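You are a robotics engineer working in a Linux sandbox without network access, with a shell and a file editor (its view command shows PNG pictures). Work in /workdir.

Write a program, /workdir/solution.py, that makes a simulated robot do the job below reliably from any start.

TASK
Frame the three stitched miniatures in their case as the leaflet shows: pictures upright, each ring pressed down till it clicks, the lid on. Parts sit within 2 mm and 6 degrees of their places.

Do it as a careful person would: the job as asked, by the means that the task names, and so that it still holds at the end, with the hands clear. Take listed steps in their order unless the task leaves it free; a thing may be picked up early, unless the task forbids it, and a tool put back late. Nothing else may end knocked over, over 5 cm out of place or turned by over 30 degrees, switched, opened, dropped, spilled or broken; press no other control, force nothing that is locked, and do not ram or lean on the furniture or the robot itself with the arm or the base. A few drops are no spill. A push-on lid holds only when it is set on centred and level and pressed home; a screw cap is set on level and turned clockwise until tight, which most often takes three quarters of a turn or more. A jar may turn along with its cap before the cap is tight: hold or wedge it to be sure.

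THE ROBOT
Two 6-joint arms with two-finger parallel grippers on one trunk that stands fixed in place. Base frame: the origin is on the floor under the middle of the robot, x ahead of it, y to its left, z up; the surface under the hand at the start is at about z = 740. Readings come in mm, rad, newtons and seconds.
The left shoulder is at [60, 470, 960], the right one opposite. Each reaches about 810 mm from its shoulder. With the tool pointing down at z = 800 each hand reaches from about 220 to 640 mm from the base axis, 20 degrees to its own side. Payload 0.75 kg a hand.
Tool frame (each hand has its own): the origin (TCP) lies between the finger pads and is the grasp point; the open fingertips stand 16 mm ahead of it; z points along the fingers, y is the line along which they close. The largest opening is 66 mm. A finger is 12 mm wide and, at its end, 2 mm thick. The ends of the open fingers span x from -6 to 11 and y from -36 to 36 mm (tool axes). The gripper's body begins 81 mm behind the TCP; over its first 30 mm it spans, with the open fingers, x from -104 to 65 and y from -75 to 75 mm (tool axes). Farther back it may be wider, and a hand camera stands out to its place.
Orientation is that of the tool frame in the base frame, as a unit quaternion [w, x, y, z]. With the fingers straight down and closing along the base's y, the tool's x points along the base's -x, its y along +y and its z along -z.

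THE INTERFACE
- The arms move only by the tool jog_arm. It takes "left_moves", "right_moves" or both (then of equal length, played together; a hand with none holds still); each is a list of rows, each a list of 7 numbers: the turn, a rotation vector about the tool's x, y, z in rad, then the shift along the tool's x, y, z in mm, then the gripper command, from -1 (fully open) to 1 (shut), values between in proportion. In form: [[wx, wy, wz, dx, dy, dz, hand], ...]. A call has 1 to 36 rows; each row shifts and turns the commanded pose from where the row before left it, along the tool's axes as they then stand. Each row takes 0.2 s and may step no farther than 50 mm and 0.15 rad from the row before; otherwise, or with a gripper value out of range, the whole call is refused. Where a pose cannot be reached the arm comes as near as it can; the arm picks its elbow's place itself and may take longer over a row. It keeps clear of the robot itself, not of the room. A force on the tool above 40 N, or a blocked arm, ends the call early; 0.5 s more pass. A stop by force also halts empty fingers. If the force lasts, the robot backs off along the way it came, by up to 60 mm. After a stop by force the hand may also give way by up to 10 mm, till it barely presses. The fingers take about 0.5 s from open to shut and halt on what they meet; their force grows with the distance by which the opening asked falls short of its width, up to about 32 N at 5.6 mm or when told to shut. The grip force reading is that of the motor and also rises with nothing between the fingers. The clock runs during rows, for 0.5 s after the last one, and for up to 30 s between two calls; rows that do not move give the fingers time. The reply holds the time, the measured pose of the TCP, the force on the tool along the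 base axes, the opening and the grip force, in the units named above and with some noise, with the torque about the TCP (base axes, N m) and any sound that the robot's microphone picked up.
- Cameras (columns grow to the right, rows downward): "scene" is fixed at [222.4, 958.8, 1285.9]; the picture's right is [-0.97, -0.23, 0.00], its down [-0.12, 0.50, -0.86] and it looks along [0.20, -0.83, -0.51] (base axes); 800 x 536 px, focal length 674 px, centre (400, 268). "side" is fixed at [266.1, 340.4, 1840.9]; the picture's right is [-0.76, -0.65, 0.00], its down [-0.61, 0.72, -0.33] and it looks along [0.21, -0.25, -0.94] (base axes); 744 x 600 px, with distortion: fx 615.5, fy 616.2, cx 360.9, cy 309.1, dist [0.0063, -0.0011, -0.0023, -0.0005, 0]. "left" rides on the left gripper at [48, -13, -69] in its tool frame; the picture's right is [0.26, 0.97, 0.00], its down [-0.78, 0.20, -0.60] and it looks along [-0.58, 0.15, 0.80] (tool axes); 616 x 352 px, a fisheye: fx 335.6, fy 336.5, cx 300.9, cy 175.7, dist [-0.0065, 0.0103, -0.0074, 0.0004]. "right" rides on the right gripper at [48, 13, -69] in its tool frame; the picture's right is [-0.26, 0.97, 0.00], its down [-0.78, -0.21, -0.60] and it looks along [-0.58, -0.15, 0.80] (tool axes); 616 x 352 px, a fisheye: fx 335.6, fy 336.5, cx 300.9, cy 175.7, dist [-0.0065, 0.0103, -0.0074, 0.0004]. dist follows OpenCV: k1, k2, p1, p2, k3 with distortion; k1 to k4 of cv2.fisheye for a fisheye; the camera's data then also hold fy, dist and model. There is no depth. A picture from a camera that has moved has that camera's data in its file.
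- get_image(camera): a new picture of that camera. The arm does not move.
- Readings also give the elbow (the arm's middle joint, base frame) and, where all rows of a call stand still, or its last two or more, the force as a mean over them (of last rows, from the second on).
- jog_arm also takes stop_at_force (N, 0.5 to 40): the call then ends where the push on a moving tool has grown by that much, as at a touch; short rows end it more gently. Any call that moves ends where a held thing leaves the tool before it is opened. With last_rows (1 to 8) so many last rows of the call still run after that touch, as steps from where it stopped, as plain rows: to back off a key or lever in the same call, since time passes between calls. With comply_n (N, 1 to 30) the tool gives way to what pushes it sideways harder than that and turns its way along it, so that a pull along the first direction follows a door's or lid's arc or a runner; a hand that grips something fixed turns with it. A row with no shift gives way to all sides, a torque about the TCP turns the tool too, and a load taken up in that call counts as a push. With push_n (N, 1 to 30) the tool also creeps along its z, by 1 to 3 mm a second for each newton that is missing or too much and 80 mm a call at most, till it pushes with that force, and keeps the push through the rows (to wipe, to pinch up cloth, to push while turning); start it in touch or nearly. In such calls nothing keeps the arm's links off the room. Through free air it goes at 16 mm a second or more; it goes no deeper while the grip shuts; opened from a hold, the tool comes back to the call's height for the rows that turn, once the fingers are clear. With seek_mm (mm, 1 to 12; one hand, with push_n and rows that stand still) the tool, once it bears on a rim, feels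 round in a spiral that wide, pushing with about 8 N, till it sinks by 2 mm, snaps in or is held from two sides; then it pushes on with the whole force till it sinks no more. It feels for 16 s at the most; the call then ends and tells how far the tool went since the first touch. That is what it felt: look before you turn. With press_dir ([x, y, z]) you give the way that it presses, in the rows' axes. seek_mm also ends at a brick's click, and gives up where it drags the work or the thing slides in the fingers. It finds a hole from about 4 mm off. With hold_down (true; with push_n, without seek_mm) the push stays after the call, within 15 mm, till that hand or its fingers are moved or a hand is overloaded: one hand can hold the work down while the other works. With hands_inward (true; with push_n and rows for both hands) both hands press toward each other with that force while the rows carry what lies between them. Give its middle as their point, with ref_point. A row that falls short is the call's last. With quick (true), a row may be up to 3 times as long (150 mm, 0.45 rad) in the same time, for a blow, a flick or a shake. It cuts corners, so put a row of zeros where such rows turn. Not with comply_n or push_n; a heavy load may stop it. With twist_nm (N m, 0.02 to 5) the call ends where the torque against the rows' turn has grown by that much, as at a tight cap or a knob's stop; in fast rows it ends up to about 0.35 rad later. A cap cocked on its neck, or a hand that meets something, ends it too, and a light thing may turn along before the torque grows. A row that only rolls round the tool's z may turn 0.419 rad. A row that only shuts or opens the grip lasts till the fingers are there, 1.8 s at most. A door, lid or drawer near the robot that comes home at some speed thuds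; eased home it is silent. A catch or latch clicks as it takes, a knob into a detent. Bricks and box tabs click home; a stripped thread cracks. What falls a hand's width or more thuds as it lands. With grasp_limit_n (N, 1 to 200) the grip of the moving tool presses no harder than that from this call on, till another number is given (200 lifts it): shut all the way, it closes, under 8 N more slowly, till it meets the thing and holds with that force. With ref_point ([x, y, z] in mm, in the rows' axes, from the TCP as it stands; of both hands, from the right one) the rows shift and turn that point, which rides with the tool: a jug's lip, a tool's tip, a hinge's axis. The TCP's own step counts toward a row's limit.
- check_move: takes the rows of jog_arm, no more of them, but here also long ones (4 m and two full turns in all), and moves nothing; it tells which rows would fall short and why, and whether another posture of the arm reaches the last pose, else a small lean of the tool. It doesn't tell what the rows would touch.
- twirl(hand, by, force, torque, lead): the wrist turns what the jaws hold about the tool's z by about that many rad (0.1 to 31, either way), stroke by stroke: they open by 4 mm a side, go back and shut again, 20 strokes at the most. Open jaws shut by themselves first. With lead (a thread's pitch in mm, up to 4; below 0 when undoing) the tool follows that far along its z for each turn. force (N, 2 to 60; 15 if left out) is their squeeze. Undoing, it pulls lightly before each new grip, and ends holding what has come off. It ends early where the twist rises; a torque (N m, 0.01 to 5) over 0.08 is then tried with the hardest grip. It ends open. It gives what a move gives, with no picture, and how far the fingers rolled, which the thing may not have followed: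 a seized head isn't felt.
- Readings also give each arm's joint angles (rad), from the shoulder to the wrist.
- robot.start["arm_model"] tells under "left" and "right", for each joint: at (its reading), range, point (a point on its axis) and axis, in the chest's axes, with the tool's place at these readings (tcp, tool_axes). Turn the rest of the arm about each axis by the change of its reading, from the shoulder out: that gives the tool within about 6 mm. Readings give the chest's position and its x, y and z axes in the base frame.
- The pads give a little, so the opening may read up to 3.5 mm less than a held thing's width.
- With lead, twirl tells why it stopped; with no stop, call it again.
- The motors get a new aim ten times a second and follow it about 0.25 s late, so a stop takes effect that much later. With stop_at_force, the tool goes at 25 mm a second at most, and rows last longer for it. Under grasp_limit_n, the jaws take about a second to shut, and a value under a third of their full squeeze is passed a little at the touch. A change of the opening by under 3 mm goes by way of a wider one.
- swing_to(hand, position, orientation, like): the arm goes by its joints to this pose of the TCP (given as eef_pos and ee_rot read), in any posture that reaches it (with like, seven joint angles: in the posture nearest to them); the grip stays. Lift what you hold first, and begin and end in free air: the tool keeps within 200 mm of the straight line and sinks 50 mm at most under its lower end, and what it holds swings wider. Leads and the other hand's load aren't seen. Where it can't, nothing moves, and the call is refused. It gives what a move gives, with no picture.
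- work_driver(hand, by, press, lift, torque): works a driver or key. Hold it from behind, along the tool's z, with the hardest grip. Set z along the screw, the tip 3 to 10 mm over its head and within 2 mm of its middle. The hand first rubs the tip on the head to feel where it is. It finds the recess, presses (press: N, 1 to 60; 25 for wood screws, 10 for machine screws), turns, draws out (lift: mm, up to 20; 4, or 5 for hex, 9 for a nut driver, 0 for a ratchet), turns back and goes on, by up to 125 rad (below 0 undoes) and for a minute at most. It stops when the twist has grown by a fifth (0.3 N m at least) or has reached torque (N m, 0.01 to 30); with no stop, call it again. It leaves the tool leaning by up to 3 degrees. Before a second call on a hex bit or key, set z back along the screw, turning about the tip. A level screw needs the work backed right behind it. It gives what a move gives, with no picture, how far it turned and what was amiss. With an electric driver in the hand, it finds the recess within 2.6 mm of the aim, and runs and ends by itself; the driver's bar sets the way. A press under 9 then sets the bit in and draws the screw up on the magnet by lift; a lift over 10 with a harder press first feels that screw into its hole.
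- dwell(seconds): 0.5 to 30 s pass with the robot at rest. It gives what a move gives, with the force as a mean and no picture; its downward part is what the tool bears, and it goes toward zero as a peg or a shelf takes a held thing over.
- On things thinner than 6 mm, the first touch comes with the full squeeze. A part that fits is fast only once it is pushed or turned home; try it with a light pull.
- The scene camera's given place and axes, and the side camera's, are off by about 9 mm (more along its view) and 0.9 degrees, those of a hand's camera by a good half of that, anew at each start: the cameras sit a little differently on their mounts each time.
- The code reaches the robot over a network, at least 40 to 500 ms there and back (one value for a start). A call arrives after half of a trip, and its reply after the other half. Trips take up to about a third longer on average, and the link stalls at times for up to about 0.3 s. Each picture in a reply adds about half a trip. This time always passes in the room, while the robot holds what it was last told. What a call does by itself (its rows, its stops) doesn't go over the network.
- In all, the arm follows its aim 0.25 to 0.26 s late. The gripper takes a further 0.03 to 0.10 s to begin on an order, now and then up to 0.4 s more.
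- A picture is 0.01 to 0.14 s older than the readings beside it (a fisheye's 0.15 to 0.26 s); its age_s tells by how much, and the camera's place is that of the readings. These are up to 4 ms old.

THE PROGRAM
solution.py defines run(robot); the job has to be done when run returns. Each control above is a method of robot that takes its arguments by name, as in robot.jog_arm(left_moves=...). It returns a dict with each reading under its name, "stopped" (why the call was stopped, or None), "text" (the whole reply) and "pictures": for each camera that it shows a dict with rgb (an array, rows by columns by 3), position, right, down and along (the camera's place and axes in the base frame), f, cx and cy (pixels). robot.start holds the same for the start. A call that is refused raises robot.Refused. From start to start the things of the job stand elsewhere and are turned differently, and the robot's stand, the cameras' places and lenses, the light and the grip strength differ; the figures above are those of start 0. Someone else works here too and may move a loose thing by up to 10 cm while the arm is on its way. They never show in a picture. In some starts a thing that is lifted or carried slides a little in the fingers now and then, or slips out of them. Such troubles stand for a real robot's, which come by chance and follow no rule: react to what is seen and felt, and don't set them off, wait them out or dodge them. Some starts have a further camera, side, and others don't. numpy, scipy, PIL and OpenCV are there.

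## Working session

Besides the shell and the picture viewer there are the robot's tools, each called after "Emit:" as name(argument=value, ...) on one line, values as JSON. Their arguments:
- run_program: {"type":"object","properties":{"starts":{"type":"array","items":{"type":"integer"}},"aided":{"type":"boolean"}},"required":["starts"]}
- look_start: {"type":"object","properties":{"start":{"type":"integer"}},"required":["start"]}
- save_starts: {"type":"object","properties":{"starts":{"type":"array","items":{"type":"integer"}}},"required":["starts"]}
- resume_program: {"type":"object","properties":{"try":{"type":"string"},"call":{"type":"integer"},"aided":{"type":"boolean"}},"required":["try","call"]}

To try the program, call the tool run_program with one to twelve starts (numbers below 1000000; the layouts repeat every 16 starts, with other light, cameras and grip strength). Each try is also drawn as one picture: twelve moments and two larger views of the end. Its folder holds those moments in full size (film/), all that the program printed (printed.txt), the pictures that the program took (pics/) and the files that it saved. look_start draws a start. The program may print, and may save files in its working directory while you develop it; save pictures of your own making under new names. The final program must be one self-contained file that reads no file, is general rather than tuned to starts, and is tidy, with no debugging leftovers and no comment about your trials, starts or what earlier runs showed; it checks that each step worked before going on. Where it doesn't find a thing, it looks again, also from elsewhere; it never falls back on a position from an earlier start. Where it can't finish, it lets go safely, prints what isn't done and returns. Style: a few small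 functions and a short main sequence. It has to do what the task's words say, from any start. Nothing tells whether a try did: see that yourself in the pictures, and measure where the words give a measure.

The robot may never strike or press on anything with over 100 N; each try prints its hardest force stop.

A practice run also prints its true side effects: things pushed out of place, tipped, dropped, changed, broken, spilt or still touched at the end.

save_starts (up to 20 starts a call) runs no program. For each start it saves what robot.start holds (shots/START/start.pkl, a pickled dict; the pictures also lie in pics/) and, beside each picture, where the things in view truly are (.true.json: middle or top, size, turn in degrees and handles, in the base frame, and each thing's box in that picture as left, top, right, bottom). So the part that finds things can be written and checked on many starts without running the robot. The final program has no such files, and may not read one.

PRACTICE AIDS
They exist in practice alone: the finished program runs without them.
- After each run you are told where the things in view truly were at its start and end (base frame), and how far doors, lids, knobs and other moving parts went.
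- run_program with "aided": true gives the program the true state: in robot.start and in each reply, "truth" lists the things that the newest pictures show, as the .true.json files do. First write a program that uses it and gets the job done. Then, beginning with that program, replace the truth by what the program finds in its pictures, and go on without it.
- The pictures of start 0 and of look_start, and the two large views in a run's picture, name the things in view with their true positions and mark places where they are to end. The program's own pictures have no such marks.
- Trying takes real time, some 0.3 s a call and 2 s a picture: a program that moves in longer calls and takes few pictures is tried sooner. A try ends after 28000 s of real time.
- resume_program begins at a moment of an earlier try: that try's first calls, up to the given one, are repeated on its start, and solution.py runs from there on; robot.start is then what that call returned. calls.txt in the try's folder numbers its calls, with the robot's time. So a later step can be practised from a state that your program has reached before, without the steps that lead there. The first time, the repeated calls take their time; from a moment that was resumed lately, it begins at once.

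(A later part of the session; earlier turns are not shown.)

```bash
cd /workdir; sed -n 1,420p solution.py
```

```text
"""Frames three stitched miniatures in their case and puts the lid on.

Poses are 4x4 matrices in mm. They are given in the case's frame unless named otherwise: its
origin lies on the mat under the middle of the case, x points away from the robot (the way
that is "up" in the pictures), y to the left and z up. A part's origin is the middle of its
underside. Things are located by fitting their edges in the hand cameras' pictures.
"""
from collections import namedtuple
from contextlib import suppress
from copy import copy
from functools import cache, partial
from itertools import combinations, islice, product

import cv2
import numpy as np
from numpy.linalg import inv, norm
from scipy.ndimage import gaussian_filter1d
from scipy.optimize import least_squares, linprog
from scipy.spatial.transform import Rotation

DEG = np.pi / 180


class Setback(Exception):
    """A step did not work out, and has to be looked at afresh."""


# ---------------------------------------------------------------- geometry

def pose(*vector):
    """The pose of a shift (x, y, z) and a rotation vector."""
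    matrix = np.eye(4)
    matrix[:3, 3] = vector[:3]
    if len(vector) > 3:
        matrix[:3, :3] = cv2.Rodrigues(np.array(vector[3:], float))[0]
    return matrix


def shift(x=0, y=0, z=0):
    return pose(x, y, z)


def turn(x=0, y=0, z=0):
    return pose(0, 0, 0, x, y, z)


def vector_of(matrix):
    return np.r_[matrix[:3, 3], Rotation.from_matrix(matrix[:3, :3]).as_rotvec()]


def apply(matrix, points):
    return np.asarray(points) @ matrix[:3, :3].T + matrix[:3, 3]


def carried(matrices, points):
    """The points under each of many poses."""
    return points @ np.swapaxes(matrices[..., :3, :3], -1, -2) + matrices[..., None, :3, 3]


def unit(v):
    return v / (norm(v, axis=-1, keepdims=True) + 1e-12)


def yaw_of(matrix):
    return np.arctan2(matrix[1, 0] - matrix[0, 1], matrix[0, 0] + matrix[1, 1])


def line(a, b, gap=2.4):
    """Points along a straight edge; like all edges, rows of a place and a direction."""
    a, b = np.array(a, float), np.array(b, float)
    count = max(2, round(norm(b - a) / gap))
    points = a + np.outer((np.arange(count) + 0.5) / count, b - a)
    return np.c_[points, np.tile(unit(b - a), (count, 1))]


def moved(at, edges):
    return np.c_[apply(at, edges[:, :3]), edges[:, 3:] @ at[:3, :3].T]


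def facing(edges, eye):
    """Those edges of an outline whose outer wall is turned toward the eye."""
    return edges[(np.cross(edges[:, 3:], [0, 0, 1]) * unit(eye - edges[:, :3])).sum(1) > 0.12]


def seen_at(edges, eye, z):
    """Where the lines of sight to the edges pass the height z."""
    points = edges[:, :3]
    return points + (eye - points) * (z - points[:, 2:]) / (eye[2] - points[:, 2:])


class Outline:
    """A superellipse with half sizes a and b; without a power, a rectangle."""

    def __init__(self, a, b, power=None, x=0, y=0):
        self.half, self.power, self.middle = np.array([a, b], float), power, np.array([x, y])

    def grown(self, by):
        return Outline(*(self.half + by), self.power, *self.middle)

    def holds(self, points):
        return norm((points[..., :2] - self.middle) / self.half, self.power or np.inf, -1) < 1

    def edges(self, z=0, count=72):
        if not self.power:
            ends = [[*self.middle + self.half * s, z] for s in ((1, 1), (-1, 1), (-1, -1), (1, -1))]
            return np.vstack([line(ends[i - 1], ends[i]) for i in range(4)])
        angles = np.arange(count) * 2 * np.pi / count
        ways = np.c_[np.cos(angles), np.sin(angles)]
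        points = self.middle + self.half * ways / norm(ways, self.power, 1)[:, None]
        out = unit(np.sign(ways) * abs(ways) ** (self.power - 1) / self.half)
        return np.c_[points, 0 * angles + z, -out[:, 1], out[:, 0], 0 * angles]

    def hollow(self, top, floor, eye):
        """The edges that show of a hollow with this outline."""
        low = self.edges(floor)
        return np.vstack([self.edges(top), low[self.grown(-1.2).holds(seen_at(low, eye, top))]])


# ---------------------------------------------------------------- pictures

def sample(image, pixels):
    flat = pixels.reshape(-1, 2).astype(np.float32)
    table = np.pad(flat, ((0, 1024 - len(flat) % 1024), (0, 0))).reshape(-1, 1024, 2)
    values = cv2.remap(image, table, None, cv2.INTER_LINEAR, borderMode=cv2.BORDER_REPLICATE)
    channels = image.shape[2:]
    return values.reshape(-1, *channels)[:len(flat)].reshape(*pixels.shape[:-1], *channels)


def opponent(rgb):
    """Brightness and two colour differences."""
    return rgb @ np.array([[1 / 3, 1 / 3, 1 / 3], [1, -1, 0], [0, 0.8, -0.8]], np.float32).T


def edge_maps(image, blur=1.3):
    """How clearly an edge passes each pixel, for 12 directions across the edge."""
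    smooth = cv2.GaussianBlur(image, (0, 0), blur)
    light = cv2.GaussianBlur(image[..., 0], (0, 0), 4) + 25
    gx, gy = cv2.Sobel(smooth, -1, 1, 0) / 8, cv2.Sobel(smooth, -1, 0, 1) / 8
    xx, xy, yy = [(a * b).sum(2) / light ** 2 for a, b in ((gx, gx), (gx, gy), (gy, gy))]
    energy, maps = xx + yy + 1e-9, []
    for angle in np.arange(12) * np.pi / 12:
        c, s = float(np.cos(angle)), float(np.sin(angle))
        share = np.square((xx * c * c + 2 * xy * c * s + yy * s * s) / energy)
        maps.append(cv2.GaussianBlur(share * share * energy / (energy + 0.02 ** 2), (0, 0), 1))
    return np.array(maps)


class View:
    """A fisheye picture, the camera's pose and the pixels that nothing hides."""

    def __init__(self, picture, camera):
        self.camera, self.dist = camera, [*picture["dist"][::-1], 1]
        self.focal = np.array([picture["f"], picture["fy"]])
        self.centre = np.array([picture["cx"], picture["cy"]])
        self.rgb = picture["rgb"].astype(np.float32)
        self.image, self.maps, self.faint, self.white = opponent(self.rgb), None, 0.03, 0
        self.clear = np.pad(np.ones(np.array(self.rgb.shape[:2]) - 6, np.float32), 3)

    @property
    def eye(self):
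        return self.camera[:3, 3]

    def pixels(self, points):
        local = apply(inv(self.camera), points)
        angle = np.arctan2(norm(local[..., :2], axis=-1), local[..., 2])
        bent = angle * np.polyval(self.dist, np.minimum(angle ** 2, 1.6))
        return self.centre + self.focal * unit(local[..., :2]) * bent[..., None]

    def rays(self, pixels):
        flat = (np.asarray(pixels) - self.centre) / self.focal
        bent = norm(flat, axis=-1, keepdims=True)
        angle = bent / np.polyval(self.dist, bent ** 2)
        local = np.concatenate([unit(flat) * np.sin(angle), np.cos(angle)], -1)
        return local @ self.camera[:3, :3].T

    def shows(self, pixels):
        return sample(self.clear, pixels) > 0.99

    def overlooks(self, at):
        """Whether the top of a thing in this pose is turned toward the camera."""
        return unit(self.eye - at[:3, 3]) @ at[:3, 2] > 0.2

    def without(self, bodies):
        """This view less what the convex bodies, each given by its corners, cover."""
        rest = copy(self)
        rest.clear = self.clear.copy()
        for corners in bodies:
            hull = cv2.convexHull(np.round(self.pixels(corners)).astype(np.int32))
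            cv2.fillConvexPoly(rest.clear, hull, 0)
            cv2.polylines(rest.clear, [hull], True, 0, 6)
        return rest

    def colours(self, points):
        """The logarithms of green, of red over green and of green over blue."""
        r, g, b = np.moveaxis(np.log(sample(self.rgb, self.pixels(points)) + 4), -1, 0)
        return np.stack([g, r - g, g - b], -1) - self.white

    def trace(self, model, at):
        """The model's edges in sight: points, pixels, normals and the length each stands for."""
        edges = model(apply(inv(at), self.eye))
        points = apply(at, edges[:, :3])
        pixels = self.pixels(points)
        along = unit(self.pixels(apply(at, edges[:, :3] + 0.2 * edges[:, 3:])) - pixels)
        length = np.minimum(norm(pixels - np.roll(pixels, 1, 0), axis=1), 4) / 4
        keep = self.shows(pixels)
        return points[keep], pixels[keep], (along[:, ::-1] * [-1, 1])[keep], length[keep]

    def match(self, pixels, normals, doubt):
        """How far along each normal the likeliest edge lies, and how sure that is."""
        steps = np.arange(-np.ceil(2.5 * doubt) - 2, np.ceil(2.5 * doubt) + 2.1, 0.5)
        across = pixels[:, None] + steps[:, None] * normals[:, None]
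        side = (normals[:, ::-1] * [1, -1])[:, None]
        profile = sum(sample(self.image, across + k * side) for k in (-1.5, 0, 1.5)) / 3
        slope = norm(gaussian_filter1d(profile, 1.4, axis=1, order=1), axis=2)
        slope = 2 * slope / (profile[..., 0].mean(1, keepdims=True) + 25)
        a, b, c = slope[:, :-2], slope[:, 1:-1], slope[:, 2:]
        peak = (b > a) & (b >= c) & self.shows(across[:, 1:-1])
        offset = steps[1:-1] + peak * 0.25 * (a - c) / np.minimum(a - 2 * b + c, -1e-9)
        weight = (peak * b ** 2 / (b ** 2 + self.faint ** 2)) ** 2
        weight = weight * np.exp(-0.5 * (offset / doubt) ** 2)
        best = np.arange(len(pixels)), weight.argmax(1)
        return offset[best], weight[best] ** 2 / (weight.sum(1) + 1e-6)

    def slide(self, model, at, reach):
        """The best match, and its pose, up to reach pixels across the line of sight."""
        points, pixels, normals, length = self.trace(model, at)
        if length.sum() < 10:
            return 0, at
        if self.maps is None:
            self.maps = edge_maps(self.image)
        some = np.diff(np.floor(np.cumsum(length) * min(1, 250 / length.sum())), prepend=0) > 0
        way = np.round(np.arctan2(*normals[some].T[::-1]) / np.pi * 12).astype(int) % 12
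        moves = np.mgrid[-reach:reach + 1:2, -reach:reach + 1:2].reshape(2, -1).T
        spots = np.round(pixels[some]).astype(int) + moves[:, None]
        x, y = np.moveaxis(np.clip(spots, 0, np.array(self.clear.shape[::-1]) - 1), -1, 0)
        scores = np.where(self.clear[y, x] > 0, self.maps[way, y, x], 0.2).mean(1)
        before, after = self.rays([pixels.mean(0), pixels.mean(0) + moves[scores.argmax()]])
        return scores.max(), pose(*(after - before) * norm(points.mean(0) - self.eye)) @ at

    def find(self, model, guesses, leeway, reach, tries=3):
        """The best fit that starts from one of the most promising guesses."""
        starts = sorted(((*self.slide(model, at, reach), at) for at in guesses), key=lambda s: -s[0])
        fits = [Fit(self, model, at, leeway, start) for _, start, at in starts[:tries]]
        return max(fits, key=lambda fit: fit.score)


class Fit:
    """The pose, near a guess, at which a model's edges lie on those in a view.

    leeway is the guess's likely error, in its own axes: shifts in mm, then turns in degrees.
    score is the share of the edges in sight that was found, less a little for straying.
    """

    def __init__(self, view, model, guess, leeway, start):
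        self.pose = start
        prior = np.diag(1 / (np.array(leeway) * [1, 1, 1, DEG, DEG, DEG]) ** 2)
        for doubt in (4, 3, 2.5, 2, 1.5, 1, 1, 1):
            points, pixels, normals, length = view.trace(model, self.pose)
            offset, sure = view.match(pixels, normals, doubt)
            nudged = view.pixels(points + 0.1 * self.pose[:3, :3].T[:, None])
            slopes = 10 * ((nudged - pixels) * normals).sum(2).T
            slopes = np.c_[slopes, np.cross(apply(inv(self.pose), points), slopes)]
            weighted = slopes.T * sure * length * 2 / doubt ** 2
            self.firmness = weighted @ slopes + prior
            pull = weighted @ offset - prior @ vector_of(inv(guess) @ self.pose)
            self.pose = self.pose @ pose(*np.linalg.solve(self.firmness, pull))
        self.length = length.sum()
        stray = vector_of(inv(guess) @ self.pose)
        self.score = sure @ length / (self.length + 3) - 0.004 * stray @ prior @ stray


# ---------------------------------------------------------------- the things

TABLE, BASE_TOP, POCKET_FLOOR, VELVET_TOP = -9, 11, 15, 19
FRAME_HEIGHT, FRAME_WALL, BACK_FLOOR = 7.95, 4.58, 5
BOARD, MAT = Outline(165, 390, x=40), Outline(160.7, 384.6, x=40)
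BASE, VELVET = Outline(44.5, 110.5), Outline(38, 103.85)
TABS = [Outline(54, 10, y=77.5), Outline(54, 10, y=-77.5), Outline(10, 120)]
LEAFLET = Outline(100, 225, x=325)
SHAPES = {"oval": (29, 24, 2), "round": (27, 27, 2), "square": (25, 25, 4.4)}
POCKETS = {shape: Outline(*SHAPES[shape], y=y).grown(0.65) for shape, y in zip(SHAPES, (68, 0, -68))}

FLOWERS = [(7.4, 12.7), (9, 8.7), (10.15, 4.3), (10.5, -0.3), (4.5, -3.7), (6.7, -8.3), (5.25, -12)]
STARS = [(13.5, -2.1), (8.65, -10.9), (2.2, -4.3), (-3.4, -13), (-11.1, -6.4), (-15.3, 2.4),
         (7.7, 14.3), (-5.4, 15.4)]
MOTIFS = {
    "posy": [Outline(1.9, 1.9, 2, *at).edges(0, 8) for at in FLOWERS],
    "moon": [Outline(1.15, 1.15, 2, *at).edges(0, 6) for at in STARS]
    + [Outline(10.5, bulge, 2, y=0.5).edges(0, 40)[3:18] for bulge in (11.4, 4.55)],
    "sampler": [line([size * a, 0, 0], [0, size * b, 0], size / 4)
                for size, a, b in product((6.05, 9.1, 16.15), (-1, 1), (-1, 1))],
}


def case_edges(eye):
    foot, step = facing(BASE.edges(0), eye), BASE.edges(BASE_TOP)
    return np.vstack([
        foot[~np.any([tab.grown(4).holds(foot) for tab in TABS], 0)],
        step[~VELVET.grown(1).holds(seen_at(step, eye, VELVET_TOP))],
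        facing(VELVET.edges(BASE_TOP), eye), VELVET.edges(VELVET_TOP),
        *[pocket.hollow(VELVET_TOP, POCKET_FLOOR, eye) for pocket in POCKETS.values()]])


def filled_case_edges(parts, eye):
    """The edges of the case that the parts in it leave in sight, and the rims of the rings."""
    edges = case_edges(eye)
    for part in parts:
        for z in (VELVET_TOP, part.pose[2, 3] + part.height):
            edges = edges[~part.outline.grown(2).holds(apply(inv(part.pose), seen_at(edges, eye, z)))]
    rings = [part for part in parts if part.kind == "ring"]
    return np.vstack([edges] + [moved(ring.pose, ring.outline.edges(ring.height)) for ring in rings])


def board_edges(parts, eye):
    return np.vstack([filled_case_edges(parts, eye), MAT.edges(0)[::2]])


class Part:
    """A thing to put in. It sinks by depth into its home and fits there in so many ways.

    pinch is the height at which the fingertips take it, and pose is where it was seen last.
    """
    least_score = 0.45      # for a fit to be believed

    def __init__(self, name, outline, height, home, depth, ways, pinch):
        self.name, self.outline, self.handle, self.height = name, outline, outline, height
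        self.home, self.depth, self.ways, self.pinch = home, depth, ways, pinch
        self.pose, self.base, self.window, self.grips_tried = None, None, 0, []
        self.done, self.has_to_click, self.face_down = False, False, False
        self.other_side = pose(0, 0, height, 0, np.pi, 0)

    def edges(self, eye):
        """The edges of its outer wall: all that a part shows while it lies face down."""
        return np.vstack([self.outline.edges(self.height), facing(self.outline.edges(0), eye)])

    def bodies(self):
        """Convex bodies, by their corners, that cover what it hides."""
        rim = self.outline.edges(0)[:, :3]
        for piece in np.array_split(np.arange(len(rim)), 24):
            points = rim[np.r_[piece[0] - 1, piece]]
            points = np.vstack([points, points * [*self.window / self.outline.half, 1]])
            yield apply(self.pose, np.vstack([points, points + [0, 0, self.height]]))

    def surface(self, points):
        """The height of its top over points in its own frame."""
        return np.where(self.outline.holds(points), self.height, -np.inf)

    def colour_fits(self, view, at):
        return np.median(view.colours(apply(at, self.outline.grown(-3).edges(self.height)[:, :3])) @ [0, 1, -1]) < 0.45

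    def looks_right(self, view, at):
        """Whether a view shows its colour in this pose, and the edges on its face."""
        points, pixels, normals, _ = view.trace(self.edges, at)
        face = self.outline.grown(-3).holds(apply(inv(at), points))
        return self.colour_fits(view, at) and view.match(pixels, normals, 1)[1] @ face >= 0.2 * face.sum()

    def underside(self, margin=0):
        sizes = np.linspace(1, max(0.1, np.min(self.window / self.outline.half)), 4)
        return np.vstack([self.outline.grown(margin).edges(0, 36)[:, :3] * size for size in sizes])

    def highest(self, at):
        """The height of the highest point of its underside, in a pose."""
        return apply(at, self.outline.edges(0)[:, :3])[:, 2].max()

    def near_home(self):
        return self.pose is not None and norm((self.pose - self.home)[:3, 3]) < 8

    def over_case(self, margin=0):
        return self.pose is not None and BASE.grown(margin).holds(apply(self.pose, self.underside())).any()

    def upper_edges(self, eye):
        """The edges that still show when it has sunk into its home."""
        edges = self.edges(eye)
        return edges[edges[:, 2] > 0]

    def yaws(self):
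        """Turns about the vertical that cover all the ways in which it can look."""
        return np.arange(0, 2 * np.pi / self.ways, 4 / self.outline.half.max())

    def nearest_home(self):
        """Its home, in that one of its ways which is nearest to how it is turned now."""
        step = 2 * np.pi / self.ways
        return self.home @ turn(z=round(yaw_of(self.pose) / step) * step)

    def offset(self):
        """How what goes on it has to follow it; never all the way round, lest small turns add up."""
        yaw = 0.5 * yaw_of(inv(self.nearest_home()) @ self.pose) if self.kind == "back" else 0
        return shift(*self.pose[:3, 3]) @ turn(z=yaw) @ inv(self.home)


class Frame(Part):
    """A frame's wooden back."""
    kind, floor, least_score = "back", BACK_FLOOR, 0.37

    def __init__(self, shape, level=POCKET_FLOOR, depth=VELVET_TOP - POCKET_FLOOR, pinch=4.35):
        home, ways = shift(*POCKETS[shape].middle, level), {"oval": 2, "round": 720, "square": 4}[shape]
        super().__init__(f"{shape} {self.kind}", Outline(*SHAPES[shape]), FRAME_HEIGHT, home, depth, ways, pinch)
        self.inner = self.outline.grown(-FRAME_WALL)

    def edges(self, eye):
        if self.face_down and self.floor:
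            return super().edges(eye)
        return np.vstack([super().edges(eye), self.inner.hollow(self.height, self.floor, eye)])

    def colour_fits(self, view, at):
        rim = np.median(view.colours(apply(at, self.inner.grown(2.3).edges(self.height)[:, :3])), 0)
        walls = np.vstack([facing(self.outline.edges(4), apply(inv(at), view.eye)),
                           facing(self.inner.edges(6) * [1, 1, 1, -1, -1, -1], apply(inv(at), view.eye))])
        wall = np.median(view.colours(apply(at, walls[:, :3])), 0) if len(walls) else rim
        return rim[1] - rim[2] < 0.45 and (max(rim[2], wall[2] - 0.1) > 0.45) == (self.kind == "ring")

    def surface(self, points):
        return np.where(self.inner.holds(points), self.floor or -np.inf, super().surface(points))


class Ring(Frame):
    """A frame's brass ring: like the back, but without a floor."""
    kind, floor, least_score = "ring", 0, Part.least_score

    def __init__(self, shape):
```

Emit:
run_program(starts=[1612,1613,1614,1615,7008,7010,7012,7014,7017,7019,7021,7023])

```text
start 1612: the program ran to its end; ended at 1006 s after 577 calls; force stops 0; side effects: none; picture: runs/031_start1612/film.png
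truly, at the start (base frame, mm): oval frame back middle [459.0, 374.0, 752.0], turned -142.0 degrees; posy miniature middle [462.0, 196.0, 755.0], turned -78.0 degrees; square frame back middle [536.0, 142.0, 753.0], turned -150.0 degrees; sampler miniature middle [371.0, 329.0, 754.0], turned -4.0 degrees; round frame back middle [620.0, 88.0, 753.0], turned -119.0 degrees; moon miniature middle [657.0, 417.0, 746.0], turned 89.0 degrees; case lid middle [597.0, -263.0, 773.0], turned -115.0 degrees; oval frame ring middle [425.0, -349.0, 753.0], turned -177.0 degrees; square frame ring middle [382.0, -83.0, 753.0], turned -47.0 degrees; round frame ring middle [632.0, -57.0, 753.0], turned 102.0 degrees; miniature case middle [500.0, -20.0, 758.0], turned -90.0 degrees; teal project board middle [540.0, -20.0, 747.0], turned -90.0 degrees
truly, at the end (base frame, mm): oval frame back middle [500.0, 49.0, 768.0], turned 90.0 degrees; posy miniature middle [500.0, 50.0, 775.0], turned -90.0 degrees; square frame back middle [500.0, -88.0, 768.0], turned 90.0 degrees; sampler miniature middle [500.0, -88.0, 775.0], turned -90.0 degrees; round frame back middle [500.0, -19.0, 768.0], turned -152.0 degrees; moon miniature middle [500.0, -19.0, 775.0], turned -91.0 degrees; case lid middle [501.0, -19.0, 785.0], turned -90.0 degrees; oval frame ring middle [500.0, 49.0, 776.0], turned 89.0 degrees; square frame ring middle [500.0, -88.0, 776.0], turned -180.0 degrees; round frame ring middle [500.0, -19.0, 776.0], turned 158.0 degrees
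The three miniatures are framed and the lid is on.

start 1613: the program ran to its end; ended at 1187 s after 593 calls; force stops 0; side effects: none; picture: runs/031_start1613/film.png
truly, at the start (base frame, mm): oval frame back middle [371.0, 263.0, 752.0], turned 99.0 degrees; posy miniature middle [627.0, 50.0, 755.0], turned 6.0 degrees; square frame back middle [563.0, 262.0, 753.0], turned 159.0 degrees; sampler miniature middle [567.0, 341.0, 755.0], turned 133.0 degrees; round frame back middle [642.0, 244.0, 753.0], turned -177.0 degrees; moon miniature middle [384.0, 366.0, 755.0], turned -121.0 degrees; case lid middle [591.0, -320.0, 773.0], turned -96.0 degrees; oval frame ring middle [486.0, -387.0, 753.0], turned 88.0 degrees; square frame ring middle [362.0, -324.0, 750.0], turned -158.0 degrees; round frame ring middle [623.0, -109.0, 753.0], turned -136.0 degrees; miniature case middle [500.0, -20.0, 758.0], turned -90.0 degrees; teal project board middle [540.0, -20.0, 747.0], turned -90.0 degrees
truly, at the end (base frame, mm): oval frame back middle [501.0, 48.0, 768.0], turned -90.0 degrees; posy miniature middle [501.0, 48.0, 775.0], turned -90.0 degrees; square frame back middle [500.0, -87.0, 768.0], turned 0.0 degrees; sampler miniature middle [500.0, -87.0, 775.0], turned 0.0 degrees; round frame back middle [501.0, -20.0, 768.0], turned -179.0 degrees; moon miniature middle [501.0, -20.0, 775.0], turned -90.0 degrees; case lid middle [501.0, -19.0, 785.0], turned -90.0 degrees; oval frame ring middle [501.0, 48.0, 776.0], turned -90.0 degrees; square frame ring middle [500.0, -87.0, 776.0], turned -90.0 degrees; round frame ring middle [501.0, -20.0, 776.0], turned -106.0 degrees
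The three miniatures are framed and the lid is on.

start 1614: the program ran to its end; ended at 1048 s after 618 calls; force stops 0; side effects: none; picture: runs/031_start1614/film.png
truly, at the start (base frame, mm): oval frame back middle [663.0, -187.0, 753.0], turned -91.0 degrees; posy miniature middle [601.0, -233.0, 755.0], turned -178.0 degrees; square frame back middle [633.0, 313.0, 744.0], turned -83.0 degrees; sampler miniature middle [398.0, 165.0, 755.0], turned -60.0 degrees; round frame back middle [368.0, 248.0, 751.0], turned -61.0 degrees; moon miniature middle [649.0, 47.0, 755.0], turned -13.0 degrees; case lid middle [388.0, -104.0, 773.0], turned 91.0 degrees; oval frame ring middle [393.0, -289.0, 753.0], turned -173.0 degrees; square frame ring middle [666.0, -320.0, 753.0], turned 105.0 degrees; round frame ring middle [419.0, -524.0, 750.0], turned 32.0 degrees; miniature case middle [500.0, -120.0, 758.0], turned -90.0 degrees; teal project board middle [540.0, -120.0, 747.0], turned -90.0 degrees
truly, at the end (base frame, mm): oval frame back middle [501.0, -52.0, 768.0], turned -90.0 degrees; posy miniature middle [501.0, -52.0, 775.0], turned -91.0 degrees; square frame back middle [501.0, -188.0, 768.0], turned 90.0 degrees; sampler miniature middle [501.0, -187.0, 775.0], turned -90.0 degrees; round frame back middle [500.0, -120.0, 768.0], turned -125.0 degrees; moon miniature middle [500.0, -120.0, 775.0], turned -90.0 degrees; case lid middle [500.0, -121.0, 785.0], turned -90.0 degrees; oval frame ring middle [501.0, -52.0, 776.0], turned 89.0 degrees; square frame ring middle [501.0, -188.0, 776.0], turned 180.0 degrees; round frame ring middle [500.0, -120.0, 776.0], turned 64.0 degrees
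The three miniatures are framed and the lid is on.

start 1615: the program ran to its end; ended at 1308 s after 634 calls; force stops 0; side effects: none; picture: runs/031_start1615/film.png
truly, at the start (base frame, mm): oval frame back middle [649.0, 151.0, 753.0], turned -64.0 degrees; posy miniature middle [411.0, 382.0, 746.0], turned 32.0 degrees; square frame back middle [594.0, 302.0, 753.0], turned 168.0 degrees; sampler miniature middle [503.0, 101.0, 755.0], turned 179.0 degrees; round frame back middle [426.0, 92.0, 753.0], turned -80.0 degrees; moon miniature middle [582.0, 63.0, 755.0], turned 1.0 degrees; case lid middle [583.0, -396.0, 773.0], turned -85.0 degrees; oval frame ring middle [432.0, -251.0, 753.0], turned -116.0 degrees; square frame ring middle [360.0, -134.0, 750.0], turned 127.0 degrees; round frame ring middle [669.0, -115.0, 753.0], turned -148.0 degrees; miniature case middle [500.0, -70.0, 758.0], turned -90.0 degrees; teal project board middle [540.0, -70.0, 747.0], turned -90.0 degrees
truly, at the end (base frame, mm): oval frame back middle [501.0, -1.0, 768.0], turned -90.0 degrees; posy miniature middle [501.0, -2.0, 775.0], turned -90.0 degrees; square frame back middle [502.0, -137.0, 768.0], turned 0.0 degrees; sampler miniature middle [502.0, -137.0, 775.0], turned 90.0 degrees; round frame back middle [501.0, -69.0, 768.0], turned -50.0 degrees; moon miniature middle [501.0, -69.0, 775.0], turned -89.0 degrees; case lid middle [501.0, -68.0, 785.0], turned -90.0 degrees; oval frame ring middle [501.0, -1.0, 776.0], turned 91.0 degrees; square frame ring middle [502.0, -137.0, 776.0], turned 0.0 degrees; round frame ring middle [501.0, -69.0, 776.0], turned -89.0 degrees
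The three miniatures are framed and the lid is on.

start 7008: the program ran to its end; ended at 1065 s after 541 calls; force stops 0; side effects: none; picture: runs/031_start7008/film.png
truly, at the start (base frame, mm): oval frame back middle [384.0, 430.0, 753.0], turned -49.0 degrees; posy miniature middle [518.0, 520.0, 746.0], turned -6.0 degrees; square frame back middle [586.0, 344.0, 753.0], turned 0.0 degrees; sampler miniature middle [465.0, 406.0, 755.0], turned 14.0 degrees; round frame back middle [640.0, 207.0, 753.0], turned 107.0 degrees; moon miniature middle [665.0, 320.0, 755.0], turned -108.0 degrees; case lid middle [574.0, -290.0, 773.0], turned -174.0 degrees; oval frame ring middle [391.0, -325.0, 750.0], turned 30.0 degrees; square frame ring middle [392.0, 59.0, 753.0], turned 15.0 degrees; round frame ring middle [666.0, -182.0, 753.0], turned -4.0 degrees; miniature case middle [500.0, 80.0, 758.0], turned -90.0 degrees; teal project board middle [540.0, 80.0, 747.0], turned -90.0 degrees
truly, at the end (base frame, mm): oval frame back middle [501.0, 147.0, 768.0], turned 90.0 degrees; posy miniature middle [502.0, 147.0, 775.0], turned -88.0 degrees; square frame back middle [501.0, 11.0, 768.0], turned 0.0 degrees; sampler miniature middle [502.0, 10.0, 775.0], turned -179.0 degrees; round frame back middle [501.0, 79.0, 768.0], turned 45.0 degrees; moon miniature middle [501.0, 80.0, 775.0], turned -90.0 degrees; case lid middle [501.0, 78.0, 785.0], turned 90.0 degrees; oval frame ring middle [501.0, 147.0, 776.0], turned 92.0 degrees; square frame ring middle [501.0, 11.0, 776.0], turned 0.0 degrees; round frame ring middle [501.0, 79.0, 776.0], turned 179.0 degrees
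The three miniatures are framed and the lid is on.

start 7010: the program ran to its end; ended at 886 s after 532 calls; force stops 0; side effects: none; picture: runs/031_start7010/film.png
truly, at the start (base frame, mm): oval frame back middle [591.0, 75.0, 753.0], turned 127.0 degrees; posy miniature middle [584.0, -167.0, 755.0], turned 16.0 degrees; square frame back middle [382.0, -10.0, 753.0], turned -3.0 degrees; sampler miniature middle [405.0, -144.0, 755.0], turned 109.0 degrees; round frame back middle [526.0, 293.0, 749.0], turned 43.0 degrees; moon miniature middle [415.0, 155.0, 755.0], turned 68.0 degrees; case lid middle [574.0, -409.0, 773.0], turned 88.0 degrees; oval frame ring middle [430.0, -523.0, 750.0], turned -53.0 degrees; square frame ring middle [369.0, -278.0, 751.0], turned 21.0 degrees; round frame ring middle [475.0, -442.0, 753.0], turned 9.0 degrees; miniature case middle [500.0, -120.0, 758.0], turned -90.0 degrees; teal project board middle [540.0, -120.0, 747.0], turned -90.0 degrees
truly, at the end (base frame, mm): oval frame back middle [501.0, -53.0, 768.0], turned -89.0 degrees; posy miniature middle [501.0, -53.0, 775.0], turned -90.0 degrees; square frame back middle [500.0, -188.0, 768.0], turned 0.0 degrees; sampler miniature middle [499.0, -189.0, 775.0], turned 90.0 degrees; round frame back middle [500.0, -121.0, 768.0], turned -45.0 degrees; moon miniature middle [499.0, -121.0, 775.0], turned -90.0 degrees; case lid middle [501.0, -120.0, 785.0], turned 90.0 degrees; oval frame ring middle [501.0, -53.0, 776.0], turned -91.0 degrees; square frame ring middle [500.0, -188.0, 776.0], turned 90.0 degrees; round frame ring middle [500.0, -121.0, 776.0], turned 158.0 degrees; miniature case middle [500.0, -120.0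, 758.0], turned -90.0 degrees
The three miniatures are framed and the lid is on.

start 7012: the program ran to its end; ended at 920 s after 485 calls; force stops 0; side effects: none; picture: runs/031_start7012/film.png
truly, at the start (base frame, mm): oval frame back middle [381.0, 276.0, 753.0], turned 123.0 degrees; posy miniature middle [617.0, 325.0, 755.0], turned 88.0 degrees; square frame back middle [408.0, 107.0, 753.0], turned 26.0 degrees; sampler miniature middle [613.0, 222.0, 755.0], turned 27.0 degrees; round frame back middle [594.0, 139.0, 753.0], turned 29.0 degrees; moon miniature middle [526.0, 333.0, 755.0], turned -110.0 degrees; case lid middle [597.0, -199.0, 773.0], turned 151.0 degrees; oval frame ring middle [397.0, -235.0, 753.0], turned -109.0 degrees; square frame ring middle [373.0, -112.0, 753.0], turned -153.0 degrees; round frame ring middle [384.0, -315.0, 753.0], turned 2.0 degrees; miniature case middle [500.0, 30.0, 758.0], turned -90.0 degrees; teal project board middle [540.0, 30.0, 747.0], turned -90.0 degrees
truly, at the end (base frame, mm): oval frame back middle [500.0, 99.0, 768.0], turned -89.0 degrees; posy miniature middle [500.0, 99.0, 775.0], turned -88.0 degrees; square frame back middle [501.0, -36.0, 768.0], turned 90.0 degrees; sampler miniature middle [501.0, -36.0, 775.0], turned 0.0 degrees; round frame back middle [501.0, 31.0, 768.0], turned 23.0 degrees; moon miniature middle [502.0, 31.0, 775.0], turned -91.0 degrees; case lid middle [501.0, 32.0, 785.0], turned 90.0 degrees; oval frame ring middle [500.0, 99.0, 776.0], turned -89.0 degrees; square frame ring middle [501.0, -36.0, 776.0], turned 90.0 degrees; round frame ring middle [501.0, 31.0, 776.0], turned -89.0 degrees
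The three miniatures are framed and the lid is on.

start 7014: the program ran to its end; ended at 923 s after 528 calls; force stops 0; side effects: none; picture: runs/031_start7014/film.png
truly, at the start (base frame, mm): oval frame back middle [645.0, 112.0, 753.0], turned 52.0 degrees; posy miniature middle [607.0, 188.0, 755.0], turned -94.0 degrees; square frame back middle [374.0, 149.0, 753.0], turned 177.0 degrees; sampler miniature middle [372.0, 9.0, 755.0], turned -115.0 degrees; round frame back middle [367.0, 338.0, 751.0], turned 27.0 degrees; moon miniature middle [650.0, 266.0, 755.0], turned 8.0 degrees; case lid middle [629.0, -327.0, 773.0], turned 179.0 degrees; oval frame ring middle [394.0, -413.0, 751.0], turned 124.0 degrees; square frame ring middle [393.0, -175.0, 753.0], turned 35.0 degrees; round frame ring middle [431.0, -251.0, 753.0], turned 2.0 degrees; miniature case middle [500.0, -20.0, 758.0], turned -90.0 degrees; teal project board middle [540.0, -20.0, 747.0], turned -90.0 degrees
truly, at the end (base frame, mm): oval frame back middle [500.0, 49.0, 768.0], turned 90.0 degrees; posy miniature middle [500.0, 50.0, 775.0], turned -89.0 degrees; square frame back middle [501.0, -87.0, 768.0], turned 90.0 degrees; sampler miniature middle [501.0, -87.0, 775.0], turned 90.0 degrees; round frame back middle [501.0, -20.0, 768.0], turned 112.0 degrees; moon miniature middle [501.0, -20.0, 775.0], turned -90.0 degrees; case lid middle [501.0, -18.0, 785.0], turned -90.0 degrees; oval frame ring middle [500.0, 49.0, 776.0], turned 89.0 degrees; square frame ring middle [501.0, -87.0, 776.0], turned -90.0 degrees; round frame ring middle [501.0, -20.0, 776.0], turned -89.0 degrees
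The three miniatures are framed and the lid is on.

start 7017: the program ran to its end; ended at 968 s after 571 calls; force stops 0; side effects: none; picture: runs/031_start7017/film.png
truly, at the start (base frame, mm): oval frame back middle [590.0, 342.0, 753.0], turned 101.0 degrees; posy miniature middle [398.0, 197.0, 755.0], turned -116.0 degrees; square frame back middle [360.0, 366.0, 750.0], turned 170.0 degrees; sampler miniature middle [586.0, -32.0, 755.0], turned 142.0 degrees; round frame back middle [400.0, 22.0, 753.0], turned -102.0 degrees; moon miniature middle [568.0, 474.0, 746.0], turned 126.0 degrees; case lid middle [596.0, -308.0, 773.0], turned 89.0 degrees; oval frame ring middle [389.0, -56.0, 753.0], turned 7.0 degrees; square frame ring middle [597.0, 78.0, 753.0], turned 173.0 degrees; round frame ring middle [465.0, -325.0, 753.0], turned 117.0 degrees; miniature case middle [500.0, 30.0, 758.0], turned -90.0 degrees; teal project board middle [540.0, 30.0, 747.0], turned -90.0 degrees
truly, at the end (base frame, mm): oval frame back middle [501.0, 98.0, 768.0], turned 90.0 degrees; posy miniature middle [501.0, 98.0, 775.0], turned -89.0 degrees; square frame back middle [501.0, -36.0, 768.0], turned -90.0 degrees; sampler miniature middle [501.0, -36.0, 775.0], turned -180.0 degrees; round frame back middle [501.0, 31.0, 768.0], turned -12.0 degrees; moon miniature middle [501.0, 31.0, 775.0], turned -91.0 degrees; case lid middle [501.0, 32.0, 785.0], turned 90.0 degrees; oval frame ring middle [501.0, 98.0, 776.0], turned 91.0 degrees; square frame ring middle [501.0, -36.0, 776.0], turned 90.0 degrees; round frame ring middle [501.0, 31.0, 776.0], turned -153.0 degrees
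The three miniatures are framed and the lid is on.

start 7019: the program ran to its end; ended at 1066 s after 581 calls; force stops 0; side effects: none; picture: runs/031_start7019/film.png
truly, at the start (base frame, mm): oval frame back middle [672.0, 297.0, 744.0], turned -168.0 degrees; posy miniature middle [701.0, -134.0, 755.0], turned 157.0 degrees; square frame back middle [545.0, 231.0, 751.0], turned 141.0 degrees; sampler miniature middle [463.0, -127.0, 755.0], turned -128.0 degrees; round frame back middle [431.0, 102.0, 753.0], turned 61.0 degrees; moon miniature middle [671.0, 173.0, 755.0], turned -18.0 degrees; case lid middle [561.0, -388.0, 773.0], turned -20.0 degrees; oval frame ring middle [598.0, -518.0, 753.0], turned 94.0 degrees; square frame ring middle [411.0, -48.0, 750.0], turned 170.0 degrees; round frame ring middle [401.0, -618.0, 744.0], turned -151.0 degrees; miniature case middle [550.0, -170.0, 758.0], turned -90.0 degrees; teal project board middle [590.0, -170.0, 747.0], turned -90.0 degrees
truly, at the end (base frame, mm): oval frame back middle [551.0, -101.0, 768.0], turned 90.0 degrees; posy miniature middle [551.0, -101.0, 775.0], turned -91.0 degrees; square frame back middle [551.0, -237.0, 768.0], turned 90.0 degrees; sampler miniature middle [551.0, -237.0, 775.0], turned -180.0 degrees; round frame back middle [551.0, -169.0, 768.0], turned 30.0 degrees; moon miniature middle [551.0, -169.0, 775.0], turned -89.0 degrees; case lid middle [551.0, -169.0, 785.0], turned -90.0 degrees; oval frame ring middle [551.0, -101.0, 776.0], turned 89.0 degrees; square frame ring middle [551.0, -237.0, 776.0], turned 90.0 degrees; round frame ring middle [551.0, -169.0, 776.0], turned -152.0 degrees; miniature case middle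 [550.0, -169.0, 758.0], turned -90.0 degrees
The three miniatures are framed and the lid is on.

start 7021: the program ran to its end; ended at 1008 s after 578 calls; force stops 0; side effects: none; picture: runs/031_start7021/film.png
truly, at the start (base frame, mm): oval frame back middle [371.0, 263.0, 752.0], turned 99.0 degrees; posy miniature middle [627.0, 50.0, 755.0], turned 6.0 degrees; square frame back middle [563.0, 262.0, 753.0], turned 159.0 degrees; sampler miniature middle [567.0, 341.0, 755.0], turned 133.0 degrees; round frame back middle [642.0, 244.0, 753.0], turned -177.0 degrees; moon miniature middle [384.0, 366.0, 755.0], turned -121.0 degrees; case lid middle [591.0, -320.0, 773.0], turned -96.0 degrees; oval frame ring middle [486.0, -387.0, 753.0], turned 88.0 degrees; square frame ring middle [362.0, -324.0, 750.0], turned -158.0 degrees; round frame ring middle [623.0, -109.0, 753.0], turned -136.0 degrees; miniature case middle [500.0, -20.0, 758.0], turned -90.0 degrees; teal project board middle [540.0, -20.0, 747.0], turned -90.0 degrees
truly, at the end (base frame, mm): oval frame back middle [500.0, 50.0, 768.0], turned -90.0 degrees; posy miniature middle [501.0, 49.0, 775.0], turned -89.0 degrees; square frame back middle [500.0, -87.0, 768.0], turned 0.0 degrees; sampler miniature middle [500.0, -87.0, 775.0], turned 0.0 degrees; round frame back middle [501.0, -19.0, 768.0], turned -180.0 degrees; moon miniature middle [501.0, -18.0, 775.0], turned -89.0 degrees; case lid middle [501.0, -18.0, 785.0], turned -90.0 degrees; oval frame ring middle [500.0, 50.0, 776.0], turned 90.0 degrees; square frame ring middle [500.0, -87.0, 776.0], turned -90.0 degrees; round frame ring middle [501.0, -19.0, 776.0], turned -106.0 degrees
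The three miniatures are framed and the lid is on.

start 7023: the program ran to its end; ended at 1279 s after 673 calls; force stops 0; side effects: none; picture: runs/031_start7023/film.png
truly, at the start (base frame, mm): oval frame back middle [649.0, 151.0, 753.0], turned -64.0 degrees; posy miniature middle [411.0, 382.0, 746.0], turned 32.0 degrees; square frame back middle [594.0, 302.0, 753.0], turned 168.0 degrees; sampler miniature middle [503.0, 101.0, 755.0], turned 179.0 degrees; round frame back middle [426.0, 92.0, 753.0], turned -80.0 degrees; moon miniature middle [582.0, 63.0, 755.0], turned 1.0 degrees; case lid middle [583.0, -396.0, 773.0], turned -85.0 degrees; oval frame ring middle [432.0, -251.0, 753.0], turned -116.0 degrees; square frame ring middle [360.0, -134.0, 750.0], turned 127.0 degrees; round frame ring middle [669.0, -115.0, 753.0], turned -148.0 degrees; miniature case middle [500.0, -70.0, 758.0], turned -90.0 degrees; teal project board middle [540.0, -70.0, 747.0], turned -90.0 degrees
truly, at the end (base frame, mm): oval frame back middle [501.0, -2.0, 768.0], turned -90.0 degrees; posy miniature middle [502.0, -2.0, 775.0], turned -90.0 degrees; square frame back middle [500.0, -138.0, 768.0], turned 0.0 degrees; sampler miniature middle [500.0, -139.0, 775.0], turned 90.0 degrees; round frame back middle [501.0, -70.0, 768.0], turned -174.0 degrees; moon miniature middle [500.0, -70.0, 775.0], turned -90.0 degrees; case lid middle [501.0, -69.0, 785.0], turned -90.0 degrees; oval frame ring middle [501.0, -2.0, 776.0], turned 91.0 degrees; square frame ring middle [500.0, -138.0, 776.0], turned 0.0 degrees; round frame ring middle [501.0, -70.0, 776.0], turned -90.0 degrees
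The three miniatures are framed and the lid is on.
```

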